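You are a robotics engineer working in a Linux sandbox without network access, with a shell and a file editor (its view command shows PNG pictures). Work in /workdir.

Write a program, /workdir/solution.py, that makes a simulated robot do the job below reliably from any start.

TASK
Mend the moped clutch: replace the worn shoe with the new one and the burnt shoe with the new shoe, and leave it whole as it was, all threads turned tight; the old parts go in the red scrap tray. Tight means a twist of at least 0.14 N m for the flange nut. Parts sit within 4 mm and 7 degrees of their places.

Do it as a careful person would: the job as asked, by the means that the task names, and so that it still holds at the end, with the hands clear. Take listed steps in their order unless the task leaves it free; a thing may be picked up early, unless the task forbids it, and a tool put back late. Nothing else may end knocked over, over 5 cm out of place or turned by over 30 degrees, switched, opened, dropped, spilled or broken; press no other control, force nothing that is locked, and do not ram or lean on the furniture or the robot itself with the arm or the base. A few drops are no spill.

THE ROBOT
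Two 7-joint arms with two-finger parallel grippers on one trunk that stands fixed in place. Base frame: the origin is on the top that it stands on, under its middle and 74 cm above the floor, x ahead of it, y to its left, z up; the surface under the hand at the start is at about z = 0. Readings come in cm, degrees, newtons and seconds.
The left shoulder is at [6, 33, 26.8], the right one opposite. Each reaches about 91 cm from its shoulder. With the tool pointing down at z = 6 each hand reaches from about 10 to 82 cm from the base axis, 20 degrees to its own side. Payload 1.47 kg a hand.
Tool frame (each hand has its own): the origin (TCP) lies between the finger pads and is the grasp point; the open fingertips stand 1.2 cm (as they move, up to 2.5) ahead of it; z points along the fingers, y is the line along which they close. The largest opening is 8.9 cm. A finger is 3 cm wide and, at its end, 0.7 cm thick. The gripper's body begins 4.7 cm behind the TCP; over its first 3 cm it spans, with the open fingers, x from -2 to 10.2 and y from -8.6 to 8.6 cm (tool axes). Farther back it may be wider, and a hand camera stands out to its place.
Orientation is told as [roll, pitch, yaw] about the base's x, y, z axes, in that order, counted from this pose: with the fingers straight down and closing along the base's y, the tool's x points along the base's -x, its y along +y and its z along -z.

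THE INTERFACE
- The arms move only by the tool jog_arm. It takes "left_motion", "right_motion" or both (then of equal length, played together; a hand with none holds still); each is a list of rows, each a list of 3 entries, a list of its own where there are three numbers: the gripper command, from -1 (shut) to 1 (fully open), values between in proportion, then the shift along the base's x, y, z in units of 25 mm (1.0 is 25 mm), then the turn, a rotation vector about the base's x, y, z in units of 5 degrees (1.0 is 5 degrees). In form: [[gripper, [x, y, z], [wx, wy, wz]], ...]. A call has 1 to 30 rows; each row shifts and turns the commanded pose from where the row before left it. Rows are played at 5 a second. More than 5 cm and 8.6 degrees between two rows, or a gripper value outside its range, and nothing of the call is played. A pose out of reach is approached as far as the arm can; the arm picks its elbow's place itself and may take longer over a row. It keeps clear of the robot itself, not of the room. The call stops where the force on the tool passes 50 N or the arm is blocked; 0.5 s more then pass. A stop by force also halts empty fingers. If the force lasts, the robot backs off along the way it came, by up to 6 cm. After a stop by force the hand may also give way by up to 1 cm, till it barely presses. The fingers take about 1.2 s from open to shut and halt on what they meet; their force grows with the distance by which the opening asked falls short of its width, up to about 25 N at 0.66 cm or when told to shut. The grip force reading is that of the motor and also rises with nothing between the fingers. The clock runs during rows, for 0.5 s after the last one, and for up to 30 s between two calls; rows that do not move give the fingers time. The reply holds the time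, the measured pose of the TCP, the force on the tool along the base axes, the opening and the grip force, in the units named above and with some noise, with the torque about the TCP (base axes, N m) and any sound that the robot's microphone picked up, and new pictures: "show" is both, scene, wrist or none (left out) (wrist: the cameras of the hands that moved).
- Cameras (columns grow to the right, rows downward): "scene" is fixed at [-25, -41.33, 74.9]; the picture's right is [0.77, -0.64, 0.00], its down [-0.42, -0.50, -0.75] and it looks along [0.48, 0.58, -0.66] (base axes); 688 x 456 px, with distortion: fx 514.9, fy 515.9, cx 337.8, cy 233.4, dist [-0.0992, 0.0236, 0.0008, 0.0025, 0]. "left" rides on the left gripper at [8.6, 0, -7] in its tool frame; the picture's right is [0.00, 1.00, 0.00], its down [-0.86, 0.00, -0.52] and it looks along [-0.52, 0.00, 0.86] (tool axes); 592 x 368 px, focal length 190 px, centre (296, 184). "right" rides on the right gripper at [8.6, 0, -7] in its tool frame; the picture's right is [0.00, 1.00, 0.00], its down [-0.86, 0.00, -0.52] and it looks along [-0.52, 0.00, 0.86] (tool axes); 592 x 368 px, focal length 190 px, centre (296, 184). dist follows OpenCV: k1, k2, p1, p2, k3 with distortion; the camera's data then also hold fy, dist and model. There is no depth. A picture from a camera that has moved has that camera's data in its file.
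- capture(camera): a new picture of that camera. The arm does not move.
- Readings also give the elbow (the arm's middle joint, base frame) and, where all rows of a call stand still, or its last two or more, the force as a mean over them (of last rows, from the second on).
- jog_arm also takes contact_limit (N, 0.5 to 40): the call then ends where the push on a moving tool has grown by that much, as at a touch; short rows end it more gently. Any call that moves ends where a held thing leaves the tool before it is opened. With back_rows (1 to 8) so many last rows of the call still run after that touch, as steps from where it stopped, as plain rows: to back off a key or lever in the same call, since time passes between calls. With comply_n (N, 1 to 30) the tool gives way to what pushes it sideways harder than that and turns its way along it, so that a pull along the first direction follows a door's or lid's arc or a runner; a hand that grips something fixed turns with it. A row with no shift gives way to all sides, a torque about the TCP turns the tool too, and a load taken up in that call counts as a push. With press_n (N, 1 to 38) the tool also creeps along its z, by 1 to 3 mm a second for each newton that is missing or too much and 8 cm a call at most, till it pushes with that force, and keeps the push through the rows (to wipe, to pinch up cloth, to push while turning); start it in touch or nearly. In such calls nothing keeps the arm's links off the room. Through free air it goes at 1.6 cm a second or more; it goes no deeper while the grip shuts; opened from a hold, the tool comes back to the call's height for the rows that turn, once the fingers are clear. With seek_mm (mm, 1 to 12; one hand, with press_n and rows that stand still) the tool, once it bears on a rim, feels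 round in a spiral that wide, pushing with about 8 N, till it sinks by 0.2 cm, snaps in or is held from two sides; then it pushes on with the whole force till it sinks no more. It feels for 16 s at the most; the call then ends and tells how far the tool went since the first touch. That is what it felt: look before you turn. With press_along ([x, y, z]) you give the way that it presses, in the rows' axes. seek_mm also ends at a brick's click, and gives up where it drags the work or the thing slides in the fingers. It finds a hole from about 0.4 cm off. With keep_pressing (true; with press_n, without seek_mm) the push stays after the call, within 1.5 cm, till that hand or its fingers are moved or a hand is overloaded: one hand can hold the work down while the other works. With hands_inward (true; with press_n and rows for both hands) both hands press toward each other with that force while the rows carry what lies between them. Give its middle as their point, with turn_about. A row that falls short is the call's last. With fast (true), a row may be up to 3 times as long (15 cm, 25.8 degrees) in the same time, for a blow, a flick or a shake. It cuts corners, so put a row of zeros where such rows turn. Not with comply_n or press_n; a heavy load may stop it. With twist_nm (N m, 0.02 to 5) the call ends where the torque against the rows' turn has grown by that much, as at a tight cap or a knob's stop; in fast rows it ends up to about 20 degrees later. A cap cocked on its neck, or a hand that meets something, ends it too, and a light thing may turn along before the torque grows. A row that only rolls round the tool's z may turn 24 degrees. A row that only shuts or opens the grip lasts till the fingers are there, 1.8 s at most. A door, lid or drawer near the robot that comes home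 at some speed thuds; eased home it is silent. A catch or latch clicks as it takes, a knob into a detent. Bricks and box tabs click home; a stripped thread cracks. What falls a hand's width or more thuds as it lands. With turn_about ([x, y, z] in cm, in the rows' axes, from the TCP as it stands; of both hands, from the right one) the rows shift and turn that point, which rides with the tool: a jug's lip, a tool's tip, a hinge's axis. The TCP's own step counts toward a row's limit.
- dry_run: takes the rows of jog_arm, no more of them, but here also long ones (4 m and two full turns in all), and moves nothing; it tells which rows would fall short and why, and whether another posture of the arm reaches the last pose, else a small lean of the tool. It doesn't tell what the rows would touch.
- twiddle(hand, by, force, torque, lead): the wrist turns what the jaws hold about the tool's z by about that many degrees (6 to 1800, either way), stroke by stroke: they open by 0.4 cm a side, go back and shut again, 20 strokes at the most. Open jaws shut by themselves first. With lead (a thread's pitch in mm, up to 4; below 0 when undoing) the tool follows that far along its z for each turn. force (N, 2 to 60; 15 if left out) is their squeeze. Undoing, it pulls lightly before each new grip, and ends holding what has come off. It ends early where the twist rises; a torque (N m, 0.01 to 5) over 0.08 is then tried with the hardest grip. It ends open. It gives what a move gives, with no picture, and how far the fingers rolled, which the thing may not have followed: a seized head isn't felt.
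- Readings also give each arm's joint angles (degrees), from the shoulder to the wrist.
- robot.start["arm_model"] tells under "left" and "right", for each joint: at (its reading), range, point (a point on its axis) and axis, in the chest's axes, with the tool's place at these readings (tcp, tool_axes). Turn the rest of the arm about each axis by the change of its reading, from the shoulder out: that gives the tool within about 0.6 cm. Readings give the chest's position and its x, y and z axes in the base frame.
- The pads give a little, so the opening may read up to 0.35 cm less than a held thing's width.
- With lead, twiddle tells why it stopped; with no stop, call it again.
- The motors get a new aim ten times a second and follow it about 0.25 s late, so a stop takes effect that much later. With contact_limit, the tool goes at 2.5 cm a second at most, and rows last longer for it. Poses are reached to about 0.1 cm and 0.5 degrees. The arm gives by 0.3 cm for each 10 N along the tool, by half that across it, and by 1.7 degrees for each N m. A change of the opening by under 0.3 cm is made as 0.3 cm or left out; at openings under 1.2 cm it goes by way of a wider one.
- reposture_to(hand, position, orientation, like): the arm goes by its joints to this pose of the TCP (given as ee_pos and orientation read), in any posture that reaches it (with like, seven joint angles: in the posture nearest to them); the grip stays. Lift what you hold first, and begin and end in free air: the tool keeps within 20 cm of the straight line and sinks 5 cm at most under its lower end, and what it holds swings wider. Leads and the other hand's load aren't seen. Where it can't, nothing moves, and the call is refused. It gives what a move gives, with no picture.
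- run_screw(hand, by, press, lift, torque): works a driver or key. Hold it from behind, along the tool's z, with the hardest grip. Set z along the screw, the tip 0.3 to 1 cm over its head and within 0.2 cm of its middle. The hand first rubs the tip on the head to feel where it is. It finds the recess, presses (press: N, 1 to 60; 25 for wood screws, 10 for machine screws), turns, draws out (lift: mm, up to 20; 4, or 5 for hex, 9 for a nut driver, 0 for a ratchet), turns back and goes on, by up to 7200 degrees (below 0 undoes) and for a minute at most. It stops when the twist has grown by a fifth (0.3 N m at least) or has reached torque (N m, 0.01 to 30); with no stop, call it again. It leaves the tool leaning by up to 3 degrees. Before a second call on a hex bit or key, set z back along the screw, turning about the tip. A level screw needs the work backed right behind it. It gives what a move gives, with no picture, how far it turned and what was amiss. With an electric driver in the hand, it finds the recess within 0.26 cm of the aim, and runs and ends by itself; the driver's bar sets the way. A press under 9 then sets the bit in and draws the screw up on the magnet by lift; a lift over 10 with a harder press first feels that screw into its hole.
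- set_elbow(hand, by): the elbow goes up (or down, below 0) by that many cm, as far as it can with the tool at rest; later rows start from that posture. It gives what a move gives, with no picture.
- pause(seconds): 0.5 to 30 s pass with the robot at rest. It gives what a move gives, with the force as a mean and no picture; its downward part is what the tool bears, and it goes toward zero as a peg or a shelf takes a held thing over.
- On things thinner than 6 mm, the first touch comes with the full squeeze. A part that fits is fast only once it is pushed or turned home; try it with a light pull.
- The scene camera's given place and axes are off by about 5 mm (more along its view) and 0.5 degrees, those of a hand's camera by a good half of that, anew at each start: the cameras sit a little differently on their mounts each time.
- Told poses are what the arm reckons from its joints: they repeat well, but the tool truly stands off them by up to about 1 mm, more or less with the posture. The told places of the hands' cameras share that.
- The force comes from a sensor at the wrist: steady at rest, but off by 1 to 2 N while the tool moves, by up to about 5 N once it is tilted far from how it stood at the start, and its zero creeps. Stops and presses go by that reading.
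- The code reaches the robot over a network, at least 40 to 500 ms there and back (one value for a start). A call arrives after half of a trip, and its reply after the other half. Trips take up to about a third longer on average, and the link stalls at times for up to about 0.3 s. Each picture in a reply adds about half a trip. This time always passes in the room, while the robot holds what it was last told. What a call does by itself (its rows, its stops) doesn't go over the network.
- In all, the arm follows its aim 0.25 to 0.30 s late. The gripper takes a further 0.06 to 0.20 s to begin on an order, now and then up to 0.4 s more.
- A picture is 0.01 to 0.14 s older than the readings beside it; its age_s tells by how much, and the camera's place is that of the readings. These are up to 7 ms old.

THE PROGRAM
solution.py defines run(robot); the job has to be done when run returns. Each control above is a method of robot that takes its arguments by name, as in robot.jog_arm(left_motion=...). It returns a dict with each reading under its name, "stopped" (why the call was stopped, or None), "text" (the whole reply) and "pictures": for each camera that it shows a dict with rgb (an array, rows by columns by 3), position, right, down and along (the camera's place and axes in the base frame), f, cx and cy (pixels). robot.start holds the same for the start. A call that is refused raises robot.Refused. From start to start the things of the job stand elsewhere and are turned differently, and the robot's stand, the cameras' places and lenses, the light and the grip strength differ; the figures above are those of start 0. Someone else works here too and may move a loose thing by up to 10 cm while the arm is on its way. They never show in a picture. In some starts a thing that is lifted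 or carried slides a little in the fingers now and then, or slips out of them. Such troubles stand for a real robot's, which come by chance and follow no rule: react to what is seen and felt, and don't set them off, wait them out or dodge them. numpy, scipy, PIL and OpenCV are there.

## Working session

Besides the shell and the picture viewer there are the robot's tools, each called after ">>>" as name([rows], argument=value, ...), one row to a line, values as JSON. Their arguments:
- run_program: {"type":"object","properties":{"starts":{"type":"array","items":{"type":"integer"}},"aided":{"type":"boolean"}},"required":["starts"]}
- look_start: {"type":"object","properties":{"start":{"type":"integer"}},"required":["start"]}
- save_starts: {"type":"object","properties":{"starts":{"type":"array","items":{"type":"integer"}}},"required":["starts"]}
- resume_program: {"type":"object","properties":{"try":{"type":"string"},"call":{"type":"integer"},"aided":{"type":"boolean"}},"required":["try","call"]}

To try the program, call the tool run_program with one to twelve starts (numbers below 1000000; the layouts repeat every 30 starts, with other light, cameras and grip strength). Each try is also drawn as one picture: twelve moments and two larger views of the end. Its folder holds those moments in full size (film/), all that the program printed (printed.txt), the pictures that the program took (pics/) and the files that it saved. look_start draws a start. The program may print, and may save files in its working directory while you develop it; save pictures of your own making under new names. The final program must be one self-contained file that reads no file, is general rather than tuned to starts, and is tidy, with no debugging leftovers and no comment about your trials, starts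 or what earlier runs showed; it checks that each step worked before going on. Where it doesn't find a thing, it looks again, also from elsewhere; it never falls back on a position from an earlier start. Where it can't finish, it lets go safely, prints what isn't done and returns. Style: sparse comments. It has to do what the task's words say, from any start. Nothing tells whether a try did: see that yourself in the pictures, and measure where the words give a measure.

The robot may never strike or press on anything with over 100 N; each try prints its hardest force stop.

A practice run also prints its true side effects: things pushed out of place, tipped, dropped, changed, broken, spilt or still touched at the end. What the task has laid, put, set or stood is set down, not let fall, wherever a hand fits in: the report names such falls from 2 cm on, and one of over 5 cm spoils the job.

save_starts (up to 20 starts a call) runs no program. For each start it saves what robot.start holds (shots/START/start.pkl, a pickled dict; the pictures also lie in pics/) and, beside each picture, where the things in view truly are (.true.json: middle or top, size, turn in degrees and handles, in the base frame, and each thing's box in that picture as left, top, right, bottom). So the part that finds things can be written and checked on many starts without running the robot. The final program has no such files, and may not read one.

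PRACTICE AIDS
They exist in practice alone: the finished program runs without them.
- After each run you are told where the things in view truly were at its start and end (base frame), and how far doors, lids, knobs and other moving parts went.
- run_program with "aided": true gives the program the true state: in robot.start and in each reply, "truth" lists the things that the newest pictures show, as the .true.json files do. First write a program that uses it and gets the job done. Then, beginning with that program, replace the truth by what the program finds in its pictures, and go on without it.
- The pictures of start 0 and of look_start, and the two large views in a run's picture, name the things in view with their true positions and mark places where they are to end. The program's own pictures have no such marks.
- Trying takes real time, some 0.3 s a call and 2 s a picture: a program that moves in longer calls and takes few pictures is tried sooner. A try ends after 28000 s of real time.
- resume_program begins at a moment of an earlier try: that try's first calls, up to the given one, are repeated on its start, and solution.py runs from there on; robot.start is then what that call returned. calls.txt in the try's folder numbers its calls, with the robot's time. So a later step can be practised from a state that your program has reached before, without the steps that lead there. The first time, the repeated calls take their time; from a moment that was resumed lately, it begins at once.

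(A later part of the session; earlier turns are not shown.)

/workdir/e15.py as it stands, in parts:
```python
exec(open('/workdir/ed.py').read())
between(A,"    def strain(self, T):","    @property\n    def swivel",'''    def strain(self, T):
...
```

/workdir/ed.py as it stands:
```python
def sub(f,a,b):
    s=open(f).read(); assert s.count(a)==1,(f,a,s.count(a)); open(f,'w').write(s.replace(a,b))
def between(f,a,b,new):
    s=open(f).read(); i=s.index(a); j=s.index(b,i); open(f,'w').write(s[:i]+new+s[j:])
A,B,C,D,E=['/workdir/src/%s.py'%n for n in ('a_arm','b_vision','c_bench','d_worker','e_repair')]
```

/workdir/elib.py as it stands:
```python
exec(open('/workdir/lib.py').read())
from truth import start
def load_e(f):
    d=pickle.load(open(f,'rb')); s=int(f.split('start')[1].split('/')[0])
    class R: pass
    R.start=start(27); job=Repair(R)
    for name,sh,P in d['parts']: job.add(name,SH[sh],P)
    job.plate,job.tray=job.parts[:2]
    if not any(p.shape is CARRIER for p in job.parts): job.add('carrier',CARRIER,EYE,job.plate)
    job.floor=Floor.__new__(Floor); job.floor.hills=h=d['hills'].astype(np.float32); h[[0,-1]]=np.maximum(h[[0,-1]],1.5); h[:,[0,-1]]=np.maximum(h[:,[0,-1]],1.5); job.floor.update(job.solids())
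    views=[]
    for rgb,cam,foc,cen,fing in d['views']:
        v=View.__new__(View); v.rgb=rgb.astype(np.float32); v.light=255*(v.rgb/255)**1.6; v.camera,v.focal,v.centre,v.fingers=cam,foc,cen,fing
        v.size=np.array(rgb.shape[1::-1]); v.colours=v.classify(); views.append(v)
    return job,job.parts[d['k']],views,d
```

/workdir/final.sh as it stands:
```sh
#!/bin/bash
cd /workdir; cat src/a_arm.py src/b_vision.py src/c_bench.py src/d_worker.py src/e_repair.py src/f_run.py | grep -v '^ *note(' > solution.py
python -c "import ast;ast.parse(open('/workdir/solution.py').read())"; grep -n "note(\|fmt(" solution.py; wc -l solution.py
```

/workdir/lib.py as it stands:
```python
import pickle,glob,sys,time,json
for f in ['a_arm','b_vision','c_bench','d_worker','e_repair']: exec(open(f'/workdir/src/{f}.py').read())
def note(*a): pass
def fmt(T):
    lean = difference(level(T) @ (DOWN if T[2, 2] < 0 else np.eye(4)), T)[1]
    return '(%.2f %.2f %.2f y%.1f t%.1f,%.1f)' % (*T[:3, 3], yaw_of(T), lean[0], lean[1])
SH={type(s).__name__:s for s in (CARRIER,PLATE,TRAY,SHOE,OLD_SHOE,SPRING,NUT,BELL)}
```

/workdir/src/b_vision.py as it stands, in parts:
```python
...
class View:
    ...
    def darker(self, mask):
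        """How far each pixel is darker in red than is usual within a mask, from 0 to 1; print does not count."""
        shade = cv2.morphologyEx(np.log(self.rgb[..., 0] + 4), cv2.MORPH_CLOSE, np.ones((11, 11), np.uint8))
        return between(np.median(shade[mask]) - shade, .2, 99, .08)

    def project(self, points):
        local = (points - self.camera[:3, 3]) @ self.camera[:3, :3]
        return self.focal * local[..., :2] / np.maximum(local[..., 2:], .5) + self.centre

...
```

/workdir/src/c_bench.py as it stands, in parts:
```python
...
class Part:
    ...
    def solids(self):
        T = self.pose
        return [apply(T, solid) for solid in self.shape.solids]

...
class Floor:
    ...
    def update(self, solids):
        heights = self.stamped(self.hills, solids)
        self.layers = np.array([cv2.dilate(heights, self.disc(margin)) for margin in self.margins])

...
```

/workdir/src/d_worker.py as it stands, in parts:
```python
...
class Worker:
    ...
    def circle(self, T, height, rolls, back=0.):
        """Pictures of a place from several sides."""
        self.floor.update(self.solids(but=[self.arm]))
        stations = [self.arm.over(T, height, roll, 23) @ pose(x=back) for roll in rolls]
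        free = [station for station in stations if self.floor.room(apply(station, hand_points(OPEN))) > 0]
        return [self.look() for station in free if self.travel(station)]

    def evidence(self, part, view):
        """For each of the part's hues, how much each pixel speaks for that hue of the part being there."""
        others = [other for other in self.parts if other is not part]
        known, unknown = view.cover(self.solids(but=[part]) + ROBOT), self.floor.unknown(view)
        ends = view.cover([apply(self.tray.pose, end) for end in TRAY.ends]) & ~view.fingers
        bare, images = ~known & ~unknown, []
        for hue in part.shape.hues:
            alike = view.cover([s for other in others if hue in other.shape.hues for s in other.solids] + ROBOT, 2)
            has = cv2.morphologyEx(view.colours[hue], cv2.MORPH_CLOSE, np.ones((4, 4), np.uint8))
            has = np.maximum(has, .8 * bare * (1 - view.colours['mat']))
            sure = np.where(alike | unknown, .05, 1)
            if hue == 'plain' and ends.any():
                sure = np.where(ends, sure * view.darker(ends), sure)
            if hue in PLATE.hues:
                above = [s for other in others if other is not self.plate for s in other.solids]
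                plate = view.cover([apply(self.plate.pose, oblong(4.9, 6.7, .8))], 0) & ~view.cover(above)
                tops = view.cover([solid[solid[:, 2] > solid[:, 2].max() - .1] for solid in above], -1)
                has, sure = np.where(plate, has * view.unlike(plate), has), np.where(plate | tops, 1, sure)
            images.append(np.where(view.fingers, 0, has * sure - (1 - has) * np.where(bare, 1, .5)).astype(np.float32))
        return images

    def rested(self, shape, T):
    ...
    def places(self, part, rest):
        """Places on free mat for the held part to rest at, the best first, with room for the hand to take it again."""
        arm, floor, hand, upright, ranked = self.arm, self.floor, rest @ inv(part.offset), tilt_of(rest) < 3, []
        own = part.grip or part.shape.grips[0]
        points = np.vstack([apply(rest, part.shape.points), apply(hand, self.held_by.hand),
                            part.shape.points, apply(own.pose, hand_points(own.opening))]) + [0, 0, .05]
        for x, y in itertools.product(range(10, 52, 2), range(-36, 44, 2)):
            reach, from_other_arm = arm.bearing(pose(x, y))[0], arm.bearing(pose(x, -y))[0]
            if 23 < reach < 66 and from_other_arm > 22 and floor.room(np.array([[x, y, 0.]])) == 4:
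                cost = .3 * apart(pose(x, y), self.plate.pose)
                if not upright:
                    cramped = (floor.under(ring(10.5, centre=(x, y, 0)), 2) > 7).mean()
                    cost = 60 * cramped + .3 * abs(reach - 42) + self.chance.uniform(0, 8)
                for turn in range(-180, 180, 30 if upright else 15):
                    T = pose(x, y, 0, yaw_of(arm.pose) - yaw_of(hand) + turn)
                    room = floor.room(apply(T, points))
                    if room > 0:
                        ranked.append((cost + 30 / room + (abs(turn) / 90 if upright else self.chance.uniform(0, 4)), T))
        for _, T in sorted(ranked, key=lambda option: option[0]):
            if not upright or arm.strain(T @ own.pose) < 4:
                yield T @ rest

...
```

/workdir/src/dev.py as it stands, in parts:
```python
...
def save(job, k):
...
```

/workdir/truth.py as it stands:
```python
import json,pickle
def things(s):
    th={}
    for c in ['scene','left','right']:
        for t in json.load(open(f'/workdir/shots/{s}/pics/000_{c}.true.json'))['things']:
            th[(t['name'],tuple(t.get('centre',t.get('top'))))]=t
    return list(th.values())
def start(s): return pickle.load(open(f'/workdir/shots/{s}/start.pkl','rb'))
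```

```bash
cd /workdir; python - <<'EOF'
exec(open('/workdir/ed.py').read())
sub(D,"""            if hue == 'plain' and ends.any():
                sure = np.where(ends, sure * view.darker(ends), sure)
""","")
sub(D,"""np.where(plate | tops, 1, sure)
""","""np.where(plate | tops, 1, sure)
            if hue in ('plain', 'brass') and ends.any():
                sure = np.where(ends, sure * view.darker(ends), sure)
""")
sub(D,"cost = 60 * cramped + .3 * abs(reach - 42) + self.chance.uniform(0, 8)","cost = 60 * cramped + .3 * abs(reach - 42) + 3 * max(30 - from_other_arm, 0) + self.chance.uniform(0, 8)")
EOF
python lint.py | head; python t39.py src /tmp/x.pkl runs/053_start11/e658.pkl runs/053_start11/e673.pkl runs/053_start11/e7*.pkl runs/053_start11/e8*.pkl; python t40.py runs/053_start11/e658.pkl runs/053_start11/e673.pkl
```

```text
comment 203 # moving the aim part of the way to the reading works off a steady error without hunting
comment 362 # the mat serves as a colour reference
comment 691 # one of them bears a printed label
comment 729 # it slides through the fingers along its arc
comment 1242 # from a wide opening the fingertips would dig into the mat
comment 1413 # the force reading wanders while the tool leans far
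long 1839 205
long 1840 126
long 1849 276
long 1851 141
runs/053_start11/e658.pkl ('nut', 22, 0.20382814837897759, np.float64(16.957266891610246), np.float64(94.85778051453335), 4, [], 7.229801654815674)
runs/053_start11/e673.pkl ('nut', 3, -0.07720763765855379, np.float64(20.480403756198218), np.float64(3.597915798380072), 3, [], 5.859922409057617)
runs/053_start11/e735.pkl ('nut', 10, -0.10815942718314304, np.float64(11.105648108902674), np.float64(46.38487105706361), 4, [], 6.7868781089782715)
runs/053_start11/e761.pkl ('nut', 45, 0.2507239240900915, np.float64(23.449467987900942), np.float64(29.699872653735795), 8, [], 10.598528861999512)
runs/053_start11/e781.pkl ('nut', 3, -0.07167566550867674, np.float64(20.385989624019523), np.float64(0.9713095231705182), 3, [], 4.960392713546753)
runs/053_start11/e822.pkl ('nut', 10, -0.11551589334241558, np.float64(6.174710743239301), np.float64(3.0671556112682907), 4, [], 6.271825551986694)
runs/053_start11/e848.pkl ('nut', 45, 0.24462377263831273, np.float64(25.671109824441643), np.float64(66.6684269387523), 8, [], 10.22003722190857)
runs/053_start11/e864.pkl ('nut', 3, -0.12381428008749114, np.float64(20.77235434157957), np.float64(0.9712850346243727), 4, [], 6.513942241668701)
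runs/053_start11/e894.pkl ('nut', 10, -0.09395851735205707, np.float64(6.411161225547513), np.float64(4.632529929214968), 4, [], 6.458032131195068)
runs/053_start11/e658.pkl 0.20382814837897759 [31.9 14.1  2.2] (31.32 13.90 2.29 y-152.2 t0.6,-86.9) 0.0
runs/053_start11/e673.pkl -0.07720763765855379 [ 36.6 -28.2   0.3] (36.67 -28.79 0.41 y101.2 t75.2,-9.2) 0.0
```

View /workdir/v/a.png

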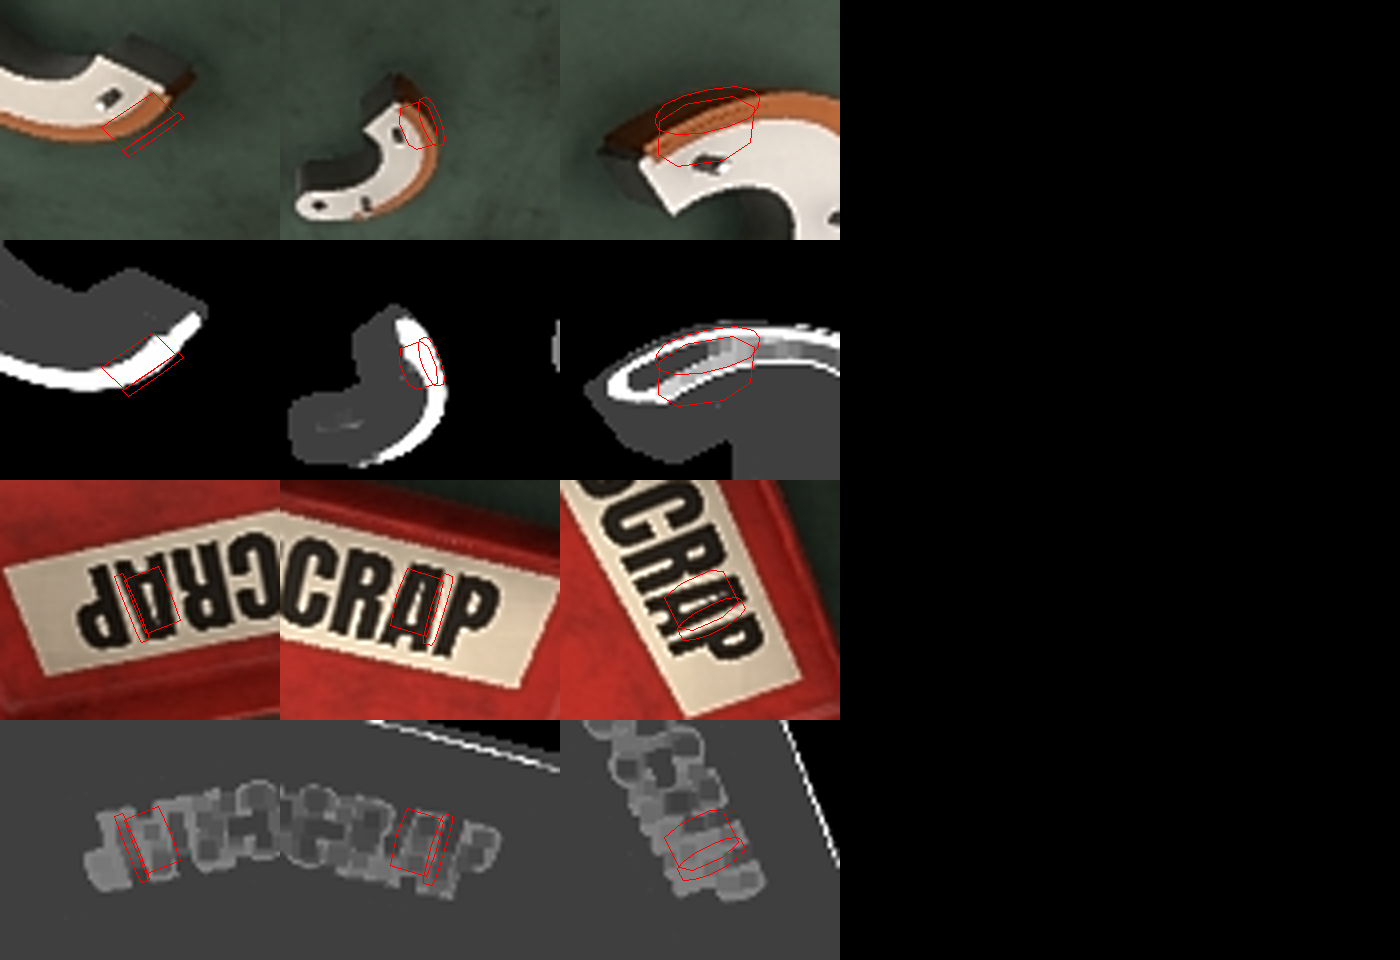

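```bash
cd /workdir; cat > t45.py <<'EOF'
exec(open('/workdir/elib.py').read())
from PIL import Image
rows=[]
for f in sys.argv[1:]:
    job,part,views,d=load_e(f); job.floor.update(job.solids(but=[part]))
    c=np.array([t for t in d['truth'] if part.name in t['name'] and 'centre' in t and 'long' not in t['name']][0]['centre']); row=[]
    for v in views:
        u=v.project(c[None])[0].astype(int)
        if not((u>0).all() and (u<v.size).all()): continue
        ev=job.evidence(part,v)[0]; a=v.rgb.astype(np.uint8).copy(); b=np.dstack([np.clip(127+127*ev,0,255).astype(np.uint8)]*3)
        out=[]
        for im in (a,b):
            im=np.pad(im,((200,200),(200,200),(0,0)))[u[1]+200-30:u[1]+200+30,u[0]+200-35:u[0]+200+35]
            im=cv2.resize(im,None,fx=4,fy=4,interpolation=cv2.INTER_CUBIC); cv2.circle(im,(142,122),3,(255,0,0),-1); out.append(im)
        row.append(np.vstack(out))
    row=row[:5]
    while len(row)<5: row.append(np.zeros((480,280,3),np.uint8))
    rows.append(np.hstack(row))
Image.fromarray(np.vstack(rows)).save('v/a.png')
EOF
python t45.py runs/053_start11/e658.pkl runs/053_start11/e735.pkl
```

```text
(no output)
```

View /workdir/v/a.png

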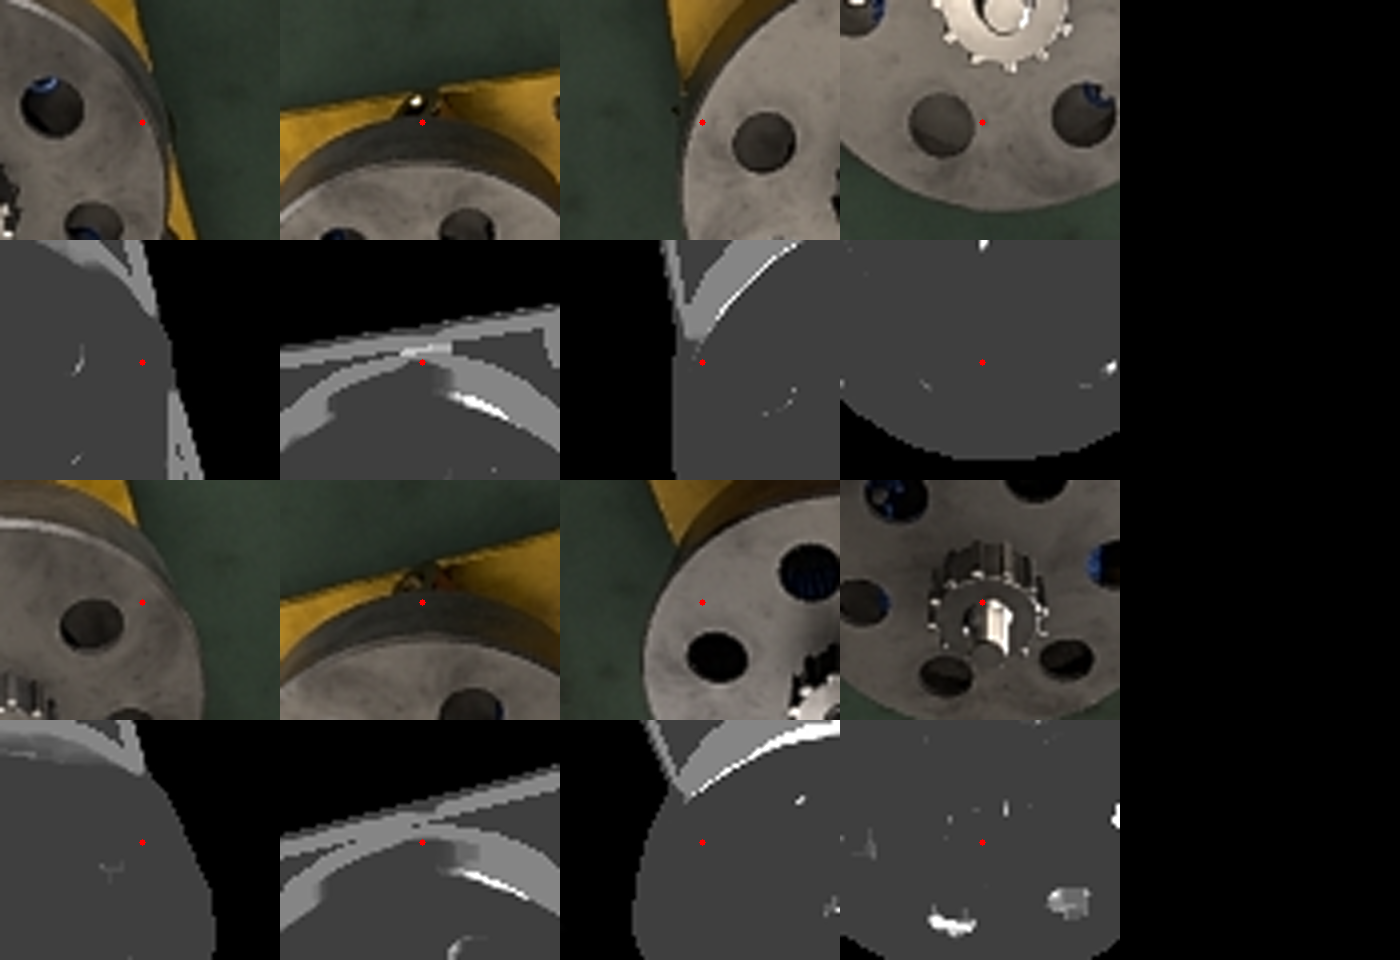

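```bash
cd /workdir; ./final.sh; python lint.py; python -m pyflakes solution.py; cp solution.py old/final_2.py; cp -r src old/src_v10; grep -n "open(\|print(\|truth\|import " solution.py
```

```text
1799 solution.py
comment 203 # moving the aim part of the way to the reading works off a steady error without hunting
comment 360 # the mat serves as a colour reference
comment 689 # one of them bears a printed label
comment 727 # it slides through the fingers along its arc
comment 1234 # from a wide opening the fingertips would dig into the mat
comment 1402 # the force reading wanders while the tool leans far
unused local spot score
unused def run
5:import itertools
6:from contextlib import suppress
7:from functools import cached_property, partial
9:import cv2
10:import numpy as np
11:from scipy.ndimage import gaussian_filter1d
12:from scipy.sparse import csgraph, csr_matrix
13:from scipy.spatial import ConvexHull
14:from scipy.spatial.distance import cdist
15:from scipy.spatial.transform import Rotation
1794:            print(f'Stopped because {reason}. Not done: {"; ".join([name] + rest)}.')
1797:        print('The clutch has both new shoes, its nut is tight, and the old shoes are in the tray.')
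python3.13: No module named pyflakes
```

>>> run_program(starts=[300,301,302,303,304,305,306,307,308,309,310,311])

```text
start 300: the program ran to its end; ended at 938 s after 376 calls; force stops 0; side effects: none; picture: runs/054_start300/film.png
truly, at the start (base frame, cm): new shoe middle [13.9, 17.9, 1.4], turned -110.0 degrees; new shoe middle [26.7, 22.9, 1.4], turned -31.0 degrees; blue shoe spring middle [14.3, 0.3, 5.9], turned 175.0 degrees; clutch bell middle [14.5, 3.0, 6.1], turned -90.0 degrees; flange nut middle [14.5, 3.0, 9.3], turned -90.0 degrees; worn shoe middle [16.4, 2.8, 4.9], turned -90.0 degrees; burnt shoe middle [12.6, 3.2, 4.9], turned 90.0 degrees; red scrap tray top [15.5, -16.5, 0.4], turned -90.0 degrees; clutch leaflet middle [46.2, 2.8, 13.3], turned -91.0 degrees; red plug cap middle [26.4, 43.8, 3.4], turned -90.0 degrees; long head nut middle [21.0, 40.6, 2.1], turned -90.0 degrees
truly, at the end (base frame, cm): new shoe middle [12.6, 3.1, 4.9], turned 91.0 degrees; new shoe middle [16.4, 2.8, 4.9], turned -90.0 degrees; blue shoe spring middle [14.6, 5.7, 5.9], turned 175.0 degrees; blue shoe spring middle [14.3, 0.2, 5.9], turned 176.0 degrees; clutch bell middle [14.5, 3.0, 6.1], turned -90.0 degrees; flange nut middle [14.5, 3.0, 9.3], turned -96.0 degrees; worn shoe middle [19.7, -17.8, 1.8], turned 135.0 degrees; burnt shoe middle [13.8, -15.2, 1.8], turned 90.0 degrees; red scrap tray top [15.5, -16.5, 0.4], turned -90.0 degrees; red scrap tray middle [15.5, -16.5, 1.3], turned -90.0 degrees; clutch leaflet middle [46.2, 2.8, 13.3], turned -91.0 degrees; thick washer middle [15.8, 40.6, 2.1], turned -90.0 degrees; hollow dowel middle [10.6, 40.6, 1.6], turned -90.0 degrees; long head nut middle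 [21.0, 40.6, 2.1], turned -90.0 degrees
The clutch has both new shoes, its nut is tight, and the old shoes are in the tray.

start 301: the program ran to its end; ended at 873 s after 349 calls; force stops 0; side effects: none; picture: runs/054_start301/film.png
truly, at the start (base frame, cm): new shoe middle [38.4, 12.4, 1.4], turned 123.0 degrees; new shoe middle [11.7, 16.3, 1.4], turned 147.0 degrees; blue shoe spring middle [29.7, 5.7, 5.9], turned 175.0 degrees; blue shoe spring middle [29.3, 0.3, 5.9], turned 175.0 degrees; clutch bell middle [29.5, 3.0, 6.1], turned -90.0 degrees; flange nut middle [29.5, 3.0, 9.3], turned -90.0 degrees; worn shoe middle [31.4, 2.8, 4.9], turned -90.0 degrees; burnt shoe middle [27.6, 3.2, 4.9], turned 90.0 degrees; red scrap tray top [30.5, -16.5, 0.4], turned -90.0 degrees; clutch leaflet middle [56.0, 11.1, 13.3], turned -92.0 degrees; long head nut middle [36.0, 40.6, 2.1], turned -90.0 degrees; red plug cap middle [41.4, 43.8, 3.4], turned -90.0 degrees; thick washer middle [30.8, 40.6, 2.1], turned -90.0 degrees; red scrap tray middle [30.5, -16.5, 1.3], turned -90.0 degrees; long head nut middle [36.0, 45.0, 2.1], turned -90.0 degrees; hollow dowel middle [25.6, 40.6, 1.6], turned -90.0 degrees
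truly, at the end (base frame, cm): new shoe middle [27.6, 3.2, 4.9], turned 90.0 degrees; new shoe middle [31.5, 2.9, 4.9], turned -90.0 degrees; blue shoe spring middle [29.7, 5.8, 5.9], turned 175.0 degrees; blue shoe spring middle [29.3, 0.2, 5.9], turned 175.0 degrees; clutch bell middle [29.5, 3.0, 6.1], turned -90.0 degrees; flange nut middle [29.5, 3.0, 9.3], turned -97.0 degrees; worn shoe middle [34.8, -17.3, 1.8], turned 90.0 degrees; burnt shoe middle [28.3, -16.3, 1.8], turned 90.0 degrees; red scrap tray top [30.5, -16.5, 0.4], turned -90.0 degrees; red scrap tray middle [30.5, -16.5, 1.3], turned -90.0 degrees; clutch leaflet middle [56.0, 11.1, 13.3], turned -92.0 degrees; thick washer middle [30.8, 40.6, 2.1], turned -90.0 degrees; hollow dowel middle [25.6, 40.6, 1.6], turned -90.0 degrees; long head nut middle [36.0, 40.6, 2.1], turned -90.0 degrees
The clutch has both new shoes, its nut is tight, and the old shoes are in the tray.

start 302: the program ran to its end; ended at 823 s after 330 calls; force stops 0; side effects: none; picture: runs/054_start302/film.png
truly, at the start (base frame, cm): new shoe middle [30.5, 12.8, 1.4], turned -3.0 degrees; new shoe middle [32.7, -0.1, 1.4], turned 47.0 degrees; blue shoe spring middle [19.7, 5.7, 5.9], turned 175.0 degrees; blue shoe spring middle [19.3, 0.3, 5.9], turned 175.0 degrees; clutch bell middle [19.5, 3.0, 6.1], turned -90.0 degrees; flange nut middle [19.5, 3.0, 9.3], turned -90.0 degrees; worn shoe middle [21.4, 2.8, 4.9], turned -90.0 degrees; burnt shoe middle [17.6, 3.2, 4.9], turned 90.0 degrees; red scrap tray top [20.5, -16.5, 0.4], turned -90.0 degrees; clutch leaflet middle [51.1, 3.1, 13.3], turned -93.0 degrees; red scrap tray middle [20.5, -16.5, 1.3], turned -90.0 degrees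; red plug cap middle [31.4, 43.8, 3.4], turned -90.0 degrees; long head nut middle [26.0, 40.6, 2.1], turned -90.0 degrees; thick washer middle [20.8, 40.6, 2.1], turned -90.0 degrees; long head nut middle [26.0, 45.0, 2.1], turned -90.0 degrees; hollow dowel middle [15.6, 40.6, 1.6], turned -90.0 degrees
truly, at the end (base frame, cm): new shoe middle [17.6, 3.1, 4.9], turned 91.0 degrees; new shoe middle [21.5, 2.8, 4.9], turned -90.0 degrees; blue shoe spring middle [19.7, 5.6, 5.9], turned 175.0 degrees; blue shoe spring middle [19.3, 0.2, 5.9], turned 175.0 degrees; clutch bell middle [19.5, 3.0, 6.1], turned -90.0 degrees; flange nut middle [19.5, 3.0, 9.3], turned -98.0 degrees; worn shoe middle [24.8, -16.3, 1.8], turned 90.0 degrees; burnt shoe middle [18.4, -17.5, 1.8], turned 152.0 degrees; red scrap tray top [20.5, -16.5, 0.4], turned -90.0 degrees; red scrap tray middle [20.5, -16.5, 1.3], turned -90.0 degrees; clutch leaflet middle [51.1, 3.1, 13.3], turned -93.0 degrees; thick washer middle [20.8, 40.6, 2.1], turned -90.0 degrees; hollow dowel middle [15.6, 40.6, 1.6], turned -90.0 degrees
The clutch has both new shoes, its nut is tight, and the old shoes are in the tray.

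start 303: the program ran to its end; ended at 1055 s after 445 calls; force stops 0; side effects: none; picture: runs/054_start303/film.png
truly, at the start (base frame, cm): new shoe middle [15.5, 18.9, 1.4], turned 130.0 degrees; new shoe middle [28.3, 6.7, 1.4], turned -69.0 degrees; blue shoe spring middle [14.3, 0.3, 5.9], turned 175.0 degrees; clutch bell middle [14.5, 3.0, 6.1], turned -90.0 degrees; flange nut middle [14.5, 3.0, 9.3], turned -90.0 degrees; worn shoe middle [16.4, 2.8, 4.9], turned -90.0 degrees; burnt shoe middle [12.6, 3.2, 4.9], turned 90.0 degrees; red scrap tray top [15.5, -16.5, 0.4], turned -90.0 degrees; clutch leaflet middle [47.4, 5.4, 13.3], turned -89.0 degrees; red plug cap middle [26.4, 43.8, 3.4], turned -90.0 degrees; long head nut middle [21.0, 40.6, 2.1], turned -90.0 degrees; long head nut middle [21.0, 45.0, 2.1], turned -90.0 degrees; red scrap tray middle [15.5, -16.5, 1.3], turned -90.0 degrees; thick washer middle [15.8, 40.6, 2.1], turned -90.0 degrees; new spark plug middle [26.4, 51.6, 4.7], turned -90.0 degrees; long head nut middle [21.0, 49.4, 2.1], turned -90.0 degrees
truly, at the end (base frame, cm): new shoe middle [16.4, 2.9, 4.9], turned -89.0 degrees; new shoe middle [12.5, 3.2, 4.9], turned 90.0 degrees; blue shoe spring middle [14.6, 5.7, 5.9], turned 176.0 degrees; blue shoe spring middle [14.2, 0.3, 5.9], turned 176.0 degrees; clutch bell middle [14.5, 3.0, 6.1], turned -90.0 degrees; flange nut middle [14.5, 3.0, 9.3], turned -97.0 degrees; worn shoe middle [20.4, -16.8, 1.8], turned 135.0 degrees; burnt shoe middle [13.2, -16.8, 1.8], turned 135.0 degrees; red scrap tray top [15.5, -16.5, 0.4], turned -90.0 degrees; red scrap tray middle [15.5, -16.5, 1.3], turned -90.0 degrees; clutch leaflet middle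 [47.4, 5.4, 13.3], turned -89.0 degrees; thick washer middle [15.8, 40.6, 2.1], turned -90.0 degrees; hollow dowel middle [10.6, 40.6, 1.6], turned -90.0 degrees; long head nut middle [21.0, 40.6, 2.1], turned -90.0 degrees
The clutch has both new shoes, its nut is tight, and the old shoes are in the tray.

start 304: the program ran to its end; ended at 841 s after 347 calls; force stops 0; side effects: none; picture: runs/054_start304/film.png
truly, at the start (base frame, cm): new shoe middle [34.9, 8.2, 1.4], turned -37.0 degrees; new shoe middle [16.3, 25.5, 1.4], turned -87.0 degrees; blue shoe spring middle [24.7, 10.7, 5.9], turned 175.0 degrees; blue shoe spring middle [24.3, 5.3, 5.9], turned 175.0 degrees; clutch bell middle [24.5, 8.0, 6.1], turned -90.0 degrees; flange nut middle [24.5, 8.0, 9.3], turned -90.0 degrees; worn shoe middle [26.4, 7.8, 4.9], turned -90.0 degrees; burnt shoe middle [22.6, 8.2, 4.9], turned 90.0 degrees; red scrap tray top [25.5, -11.5, 0.4], turned -90.0 degrees; clutch leaflet middle [55.4, -1.3, 13.3], turned -89.0 degrees; red scrap tray middle [25.5, -11.5, 1.3], turned -90.0 degrees; long head nut middle [31.0, 45.6, 2.1], turned -90.0 degrees; red plug cap middle [36.4, 48.8, 3.4], turned -90.0 degrees; thick washer middle [25.8, 45.6, 2.1], turned -90.0 degrees; long head nut middle [31.0, 50.0, 2.1], turned -90.0 degrees; hollow dowel middle [20.6, 45.6, 1.6], turned -90.0 degrees
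truly, at the end (base frame, cm): new shoe middle [22.6, 8.1, 4.9], turned 91.0 degrees; new shoe middle [26.5, 7.8, 4.9], turned -90.0 degrees; blue shoe spring middle [24.7, 10.6, 5.9], turned 175.0 degrees; blue shoe spring middle [24.3, 5.2, 5.9], turned 176.0 degrees; clutch bell middle [24.5, 8.0, 6.1], turned -90.0 degrees; flange nut middle [24.5, 8.0, 9.3], turned -94.0 degrees; worn shoe middle [29.9, -11.3, 1.8], turned 90.0 degrees; burnt shoe middle [23.3, -11.3, 1.8], turned 90.0 degrees; red scrap tray top [25.5, -11.5, 0.4], turned -90.0 degrees; red scrap tray middle [25.5, -11.5, 1.3], turned -90.0 degrees; clutch leaflet middle [55.4, -1.3, 13.3], turned -89.0 degrees
The clutch has both new shoes, its nut is tight, and the old shoes are in the tray.

start 305: the program ran to its end; ended at 1215 s after 395 calls; force stops 0; side effects: none; picture: runs/054_start305/film.png
truly, at the start (base frame, cm): new shoe middle [38.3, 28.9, 1.4], turned 106.0 degrees; new shoe middle [22.0, 27.8, 1.4], turned 61.0 degrees; blue shoe spring middle [24.7, 5.7, 5.9], turned 175.0 degrees; blue shoe spring middle [24.3, 0.3, 5.9], turned 175.0 degrees; clutch bell middle [24.5, 3.0, 6.1], turned -90.0 degrees; flange nut middle [24.5, 3.0, 9.3], turned -90.0 degrees; worn shoe middle [26.4, 2.8, 4.9], turned -90.0 degrees; burnt shoe middle [22.6, 3.2, 4.9], turned 90.0 degrees; red scrap tray top [25.5, -16.5, 0.4], turned -90.0 degrees; clutch leaflet middle [53.9, -3.8, 13.3], turned -87.0 degrees; red scrap tray middle [25.5, -16.5, 1.3], turned -90.0 degrees; red plug cap middle [36.4, 43.8, 3.4], turned -90.0 degrees; long head nut middle [31.0, 40.6, 2.1], turned -90.0 degrees; thick washer middle [25.8, 40.6, 2.1], turned -90.0 degrees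; long head nut middle [31.0, 45.0, 2.1], turned -90.0 degrees; thick washer middle [25.8, 45.0, 2.1], turned -90.0 degrees
truly, at the end (base frame, cm): new shoe middle [26.4, 2.9, 4.9], turned -89.0 degrees; new shoe middle [22.5, 3.2, 4.9], turned 90.0 degrees; blue shoe spring middle [24.6, 5.7, 5.9], turned 176.0 degrees; blue shoe spring middle [24.3, 0.3, 5.9], turned 175.0 degrees; clutch bell middle [24.5, 3.0, 6.1], turned -91.0 degrees; flange nut middle [24.5, 3.0, 9.3], turned -94.0 degrees; worn shoe middle [29.8, -17.3, 1.8], turned 89.0 degrees; burnt shoe middle [23.6, -15.2, 1.8], turned 75.0 degrees; red scrap tray top [25.5, -16.5, 0.4], turned -90.0 degrees; red scrap tray middle [25.5, -16.5, 1.3], turned -90.0 degrees; clutch leaflet middle [53.9, -3.8, 13.3], turned -87.0 degrees; thick washer middle [25.8, 40.6, 2.1], turned -90.0 degrees; hollow dowel middle [20.6, 40.6, 1.6], turned -90.0 degrees; long head nut middle [31.0, 40.6, 2.1], turned -90.0 degrees
The clutch has both new shoes, its nut is tight, and the old shoes are in the tray.

start 306: the program ran to its end; ended at 975 s after 347 calls; force stops 0; side effects: none; picture: runs/054_start306/film.png
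truly, at the start (base frame, cm): new shoe middle [20.1, 23.4, 1.4], turned -142.0 degrees; new shoe middle [39.6, 22.6, 1.4], turned -158.0 degrees; blue shoe spring middle [29.7, 10.7, 5.9], turned 175.0 degrees; clutch bell middle [29.5, 8.0, 6.1], turned -90.0 degrees; flange nut middle [29.5, 8.0, 9.3], turned -90.0 degrees; worn shoe middle [31.4, 7.8, 4.9], turned -90.0 degrees; burnt shoe middle [27.6, 8.2, 4.9], turned 90.0 degrees; red scrap tray top [30.5, -11.5, 0.4], turned -90.0 degrees; clutch leaflet middle [58.1, 1.8, 13.3], turned -90.0 degrees; long head nut middle [36.0, 45.6, 2.1], turned -90.0 degrees; red plug cap middle [41.4, 48.8, 3.4], turned -90.0 degrees; thick washer middle [30.8, 45.6, 2.1], turned -90.0 degrees; long head nut middle [36.0, 50.0, 2.1], turned -90.0 degrees; red scrap tray middle [30.5, -11.5, 1.3], turned -90.0 degrees; hollow dowel middle [25.6, 45.6, 1.6], turned -90.0 degrees; thick washer middle [30.8, 50.0, 2.1], turned -90.0 degrees
truly, at the end (base frame, cm): new shoe middle [27.6, 8.1, 4.9], turned 90.0 degrees; new shoe middle [31.5, 7.8, 4.9], turned -90.0 degrees; blue shoe spring middle [29.7, 10.6, 5.9], turned 176.0 degrees; blue shoe spring middle [29.3, 5.2, 5.9], turned 175.0 degrees; clutch bell middle [29.5, 8.0, 6.1], turned -90.0 degrees; flange nut middle [29.5, 8.0, 9.3], turned -95.0 degrees; worn shoe middle [36.0, -11.2, 1.8], turned 104.0 degrees; burnt shoe middle [29.3, -11.2, 1.8], turned 91.0 degrees; red scrap tray top [30.5, -11.5, 0.4], turned -90.0 degrees; red scrap tray middle [30.5, -11.5, 1.3], turned -90.0 degrees; clutch leaflet middle [58.1, 1.8, 13.3], turned -90.0 degrees; thick washer middle [30.8, 45.6, 2.1], turned -90.0 degrees; hollow dowel middle [25.6, 45.6, 1.6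], turned -90.0 degrees; long head nut middle [36.0, 45.6, 2.1], turned -90.0 degrees
The clutch has both new shoes, its nut is tight, and the old shoes are in the tray.

start 307: the program ran to its end; ended at 907 s after 365 calls; force stops 0; side effects: none; picture: runs/054_start307/film.png
truly, at the start (base frame, cm): new shoe middle [0.4, 20.4, 1.4], turned -164.0 degrees; new shoe middle [22.1, 28.4, 1.4], turned 166.0 degrees; clutch bell middle [14.5, 8.0, 6.1], turned -90.0 degrees; flange nut middle [14.5, 8.0, 9.3], turned -90.0 degrees; worn shoe middle [16.4, 7.8, 4.9], turned -90.0 degrees; burnt shoe middle [12.6, 8.2, 4.9], turned 90.0 degrees; red scrap tray top [15.5, -11.5, 0.4], turned -90.0 degrees; clutch leaflet middle [47.3, 1.8, 13.3], turned -91.0 degrees; red plug cap middle [26.4, 48.8, 3.4], turned -90.0 degrees; new spark plug middle [26.4, 56.6, 4.7], turned -90.0 degrees; long head nut middle [21.0, 45.6, 2.1], turned -90.0 degrees; long head nut middle [21.0, 50.0, 2.1], turned -90.0 degrees; long head nut middle [21.0, 54.4, 2.1], turned -90.0 degrees; long head nut middle [21.0, 58.8, 2.1], turned -90.0 degrees; wooden peg board middle [18.8, 52.2, 1.2], turned -90.0 degrees; thick washer middle [15.8, 54.4, 2.1], turned -90.0 degrees
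truly, at the end (base frame, cm): new shoe middle [12.5, 8.2, 4.9], turned 90.0 degrees; new shoe middle [16.4, 7.9, 4.9], turned -89.0 degrees; blue shoe spring middle [14.6, 10.8, 5.9], turned 176.0 degrees; blue shoe spring middle [14.3, 5.3, 5.9], turned 176.0 degrees; clutch bell middle [14.5, 8.0, 6.1], turned -90.0 degrees; flange nut middle [14.5, 8.0, 9.3], turned -97.0 degrees; worn shoe middle [20.3, -10.8, 1.8], turned 135.0 degrees; burnt shoe middle [13.2, -11.5, 1.8], turned 151.0 degrees; red scrap tray top [15.5, -11.5, 0.4], turned -90.0 degrees; red scrap tray middle [15.5, -11.5, 1.3], turned -90.0 degrees; clutch leaflet middle [47.3, 1.8, 13.3], turned -91.0 degrees; hollow dowel middle [10.6, 45.6, 1.6], turned -90.0 degrees; long head nut middle [21.0, 45.6, 2.1], turned -90.0 degrees
The clutch has both new shoes, its nut is tight, and the old shoes are in the tray.

start 308: the program ran to its end; ended at 1013 s after 474 calls; force stops 0; side effects: none; picture: runs/054_start308/film.png
truly, at the start (base frame, cm): new shoe middle [13.1, 16.8, 1.4], turned -123.0 degrees; new shoe middle [29.5, 15.7, 1.4], turned -57.0 degrees; blue shoe spring middle [29.7, -4.3, 5.9], turned 175.0 degrees; clutch bell middle [29.5, -7.0, 6.1], turned -90.0 degrees; flange nut middle [29.5, -7.0, 9.3], turned -90.0 degrees; worn shoe middle [31.4, -7.2, 4.9], turned -90.0 degrees; burnt shoe middle [27.6, -6.8, 4.9], turned 90.0 degrees; red scrap tray top [30.5, -26.5, 0.4], turned -90.0 degrees; red scrap tray middle [30.5, -26.5, 1.3], turned -90.0 degrees; clutch leaflet middle [60.9, -8.3, 13.3], turned -88.0 degrees; long head nut middle [36.0, 30.6, 2.1], turned -90.0 degrees; red plug cap middle [41.4, 33.8, 3.4], turned -90.0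 degrees; thick washer middle [30.8, 30.6, 2.1], turned -90.0 degrees; hollow dowel middle [25.6, 30.6, 1.6], turned -90.0 degrees; long head nut middle [36.0, 35.0, 2.1], turned -90.0 degrees; thick washer middle [30.8, 35.0, 2.1], turned -90.0 degrees
truly, at the end (base frame, cm): new shoe middle [27.6, -6.9, 4.9], turned 91.0 degrees; new shoe middle [31.5, -7.2, 4.9], turned -91.0 degrees; blue shoe spring middle [29.8, -4.4, 5.9], turned 176.0 degrees; blue shoe spring middle [29.3, -9.8, 5.9], turned 176.0 degrees; clutch bell middle [29.5, -7.0, 6.1], turned -90.0 degrees; flange nut middle [29.5, -7.0, 9.3], turned -96.0 degrees; worn shoe middle [35.4, -27.3, 1.8], turned 90.0 degrees; burnt shoe middle [29.3, -26.3, 1.8], turned 91.0 degrees; red scrap tray top [30.5, -26.5, 0.4], turned -90.0 degrees; red scrap tray middle [30.5, -26.5, 1.3], turned -90.0 degrees; clutch leaflet middle [60.9, -8.3, 13.3], turned -88.0 degrees; thick washer middle [30.8, 30.6, 2.1], turned -90.0 degrees; hollow dowel middle [25.6, 30.6, 1.6], turned -90.0 degrees; long head nut middle [36.0, 30.6, 2.1], turned -90.0 degrees
The clutch has both new shoes, its nut is tight, and the old shoes are in the tray.

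start 309: the program ran to its end; ended at 874 s after 361 calls; force stops 0; side effects: none; picture: runs/054_start309/film.png
truly, at the start (base frame, cm): new shoe middle [38.4, 9.4, 1.4], turned 171.0 degrees; new shoe middle [9.8, 17.0, 1.4], turned -138.0 degrees; blue shoe spring middle [24.7, 10.7, 5.9], turned 175.0 degrees; blue shoe spring middle [24.3, 5.3, 5.9], turned 175.0 degrees; clutch bell middle [24.5, 8.0, 6.1], turned -90.0 degrees; flange nut middle [24.5, 8.0, 9.3], turned -90.0 degrees; worn shoe middle [26.4, 7.8, 4.9], turned -90.0 degrees; burnt shoe middle [22.6, 8.2, 4.9], turned 90.0 degrees; red scrap tray top [25.5, -11.5, 0.4], turned -90.0 degrees; clutch leaflet middle [56.1, -0.6, 13.3], turned -94.0 degrees; red scrap tray middle [25.5, -11.5, 1.3], turned -90.0 degrees; red plug cap middle [36.4, 48.8, 3.4], turned -90.0 degrees; long head nut middle [31.0, 45.6, 2.1], turned -90.0 degrees; thick washer middle [25.8, 45.6, 2.1], turned -90.0 degrees; long head nut middle [31.0, 50.0, 2.1], turned -90.0 degrees; thick washer middle [25.8, 50.0, 2.1], turned -90.0 degrees
truly, at the end (base frame, cm): new shoe middle [26.5, 7.8, 4.9], turned -90.0 degrees; new shoe middle [22.6, 8.1, 4.9], turned 91.0 degrees; blue shoe spring middle [24.7, 10.6, 5.9], turned 176.0 degrees; blue shoe spring middle [24.3, 5.2, 5.9], turned 176.0 degrees; clutch bell middle [24.5, 8.0, 6.1], turned -90.0 degrees; flange nut middle [24.5, 8.0, 9.3], turned -97.0 degrees; worn shoe middle [30.3, -12.4, 1.8], turned 89.0 degrees; burnt shoe middle [23.8, -11.2, 1.8], turned 90.0 degrees; red scrap tray top [25.5, -11.5, 0.4], turned -90.0 degrees; red scrap tray middle [25.5, -11.5, 1.3], turned -90.0 degrees; clutch leaflet middle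 [56.1, -0.6, 13.3], turned -94.0 degrees
The clutch has both new shoes, its nut is tight, and the old shoes are in the tray.

start 310: the program ran to its end; ended at 841 s after 356 calls; force stops 0; side effects: none; picture: runs/054_start310/film.png
truly, at the start (base frame, cm): new shoe middle [48.0, 17.9, 1.4], turned -173.0 degrees; new shoe middle [16.7, 15.3, 1.4], turned -124.0 degrees; blue shoe spring middle [29.7, -4.3, 5.9], turned 175.0 degrees; blue shoe spring middle [29.3, -9.7, 5.9], turned 175.0 degrees; clutch bell middle [29.5, -7.0, 6.1], turned -90.0 degrees; flange nut middle [29.5, -7.0, 9.3], turned -90.0 degrees; worn shoe middle [31.4, -7.2, 4.9], turned -90.0 degrees; burnt shoe middle [27.6, -6.8, 4.9], turned 90.0 degrees; red scrap tray top [30.5, -26.5, 0.4], turned -90.0 degrees; red scrap tray middle [30.5, -26.5, 1.3], turned -90.0 degrees; clutch leaflet middle [59.2, -13.1, 13.3], turned -93.0 degrees; long head nut middle [36.0, 30.6, 2.1], turned -90.0 degrees; thick washer middle [30.8, 30.6, 2.1], turned -90.0 degrees; red plug cap middle [41.4, 33.8, 3.4], turned -90.0 degrees; hollow dowel middle [25.6, 30.6, 1.6], turned -90.0 degrees; long head nut middle [36.0, 35.0, 2.1], turned -90.0 degrees
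truly, at the end (base frame, cm): new shoe middle [27.6, -6.9, 4.9], turned 91.0 degrees; new shoe middle [31.5, -7.2, 4.9], turned -91.0 degrees; blue shoe spring middle [29.7, -4.4, 5.9], turned 175.0 degrees; blue shoe spring middle [29.3, -9.8, 5.9], turned 175.0 degrees; clutch bell middle [29.5, -7.0, 6.1], turned -90.0 degrees; flange nut middle [29.5, -7.0, 9.3], turned -98.0 degrees; worn shoe middle [34.8, -27.3, 1.8], turned 90.0 degrees; burnt shoe middle [28.3, -26.2, 1.8], turned 91.0 degrees; red scrap tray top [30.5, -26.5, 0.4], turned -90.0 degrees; red scrap tray middle [30.5, -26.5, 1.3], turned -90.0 degrees; clutch leaflet middle [59.2, -13.1, 13.3], turned -93.0 degrees; hollow dowel middle [25.6, 30.6, 1.6], turned -90.0 degrees; long head nut middle [36.0, 30.6, 2.1], turned -90.0 degrees
The clutch has both new shoes, its nut is tight, and the old shoes are in the tray.

start 311: the program ran to its end; ended at 915 s after 325 calls; force stops 0; side effects: none; picture: runs/054_start311/film.png
truly, at the start (base frame, cm): new shoe middle [12.2, 8.5, 1.4], turned 8.0 degrees; new shoe middle [34.4, 17.1, 1.4], turned 73.0 degrees; clutch bell middle [29.5, -7.0, 6.1], turned -90.0 degrees; flange nut middle [29.5, -7.0, 9.3], turned -90.0 degrees; worn shoe middle [31.4, -7.2, 4.9], turned -90.0 degrees; burnt shoe middle [27.6, -6.8, 4.9], turned 90.0 degrees; red scrap tray top [30.5, -26.5, 0.4], turned -90.0 degrees; clutch leaflet middle [55.8, 3.7, 13.3], turned -87.0 degrees; long head nut middle [36.0, 30.6, 2.1], turned -90.0 degrees; red plug cap middle [41.4, 33.8, 3.4], turned -90.0 degrees; thick washer middle [30.8, 30.6, 2.1], turned -90.0 degrees; long head nut middle [36.0, 35.0, 2.1], turned -90.0 degrees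; red scrap tray middle [30.5, -26.5, 1.3], turned -90.0 degrees; thick washer middle [30.8, 35.0, 2.1], turned -90.0 degrees
truly, at the end (base frame, cm): new shoe middle [31.4, -7.1, 4.9], turned -89.0 degrees; new shoe middle [27.6, -6.9, 4.9], turned 90.0 degrees; blue shoe spring middle [29.7, -4.3, 5.9], turned 176.0 degrees; blue shoe spring middle [29.3, -9.7, 5.9], turned 175.0 degrees; clutch bell middle [29.5, -7.0, 6.1], turned -90.0 degrees; flange nut middle [29.5, -7.0, 9.3], turned -95.0 degrees; worn shoe middle [34.8, -26.3, 1.8], turned 89.0 degrees; burnt shoe middle [27.7, -26.8, 1.8], turned 135.0 degrees; red scrap tray top [30.5, -26.5, 0.4], turned -90.0 degrees; red scrap tray middle [30.5, -26.5, 1.3], turned -90.0 degrees; clutch leaflet middle [55.8, 3.7, 13.3], turned -87.0 degrees; hollow dowel middle [25.6, 30.6, 1.6], turned -90.0 degrees
The clutch has both new shoes, its nut is tight, and the old shoes are in the tray.
```

```bash
cd /workdir; ls runs/054_start303; for s in 300 301 302 303 304 305 306 307 308 309 310 311; do echo "== $s"; grep -i "twiddle" runs/054_start$s/calls.txt | tail -1 | cut -c1-420; grep -ci "left the tool" runs/054_start$s/calls.txt; done; head -12 runs/054_start303/calls.txt | cut -c1-250
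```

```text
calls.txt
film
film.png
pics
printed.txt
solution.py
== 300
373 933.0 s twiddle
0
== 301
346 868.7 s twiddle
0
== 302
327 818.2 s twiddle
0
== 303
442 1049.9 s twiddle
0
== 304
344 836.6 s twiddle
0
== 305
392 1210.6 s twiddle
0
== 306
344 969.0 s twiddle
0
== 307
362 902.3 s twiddle
0
== 308
471 1008.3 s twiddle
0
== 309
358 869.8 s twiddle
0
== 310
351 836.3 s twiddle
0
== 311
322 909.4 s twiddle
0
1 1.1 s jog_arm
2 4.6 s reposture_to
3 5.7 s jog_arm
4 7.2 s reposture_to
5 8.6 s reposture_to
6 8.8 s dry_run
7 9.7 s jog_arm
8 9.9 s capture
9 10.2 s dry_run
10 12.9 s jog_arm
11 13.2 s capture
12 13.5 s dry_run
```

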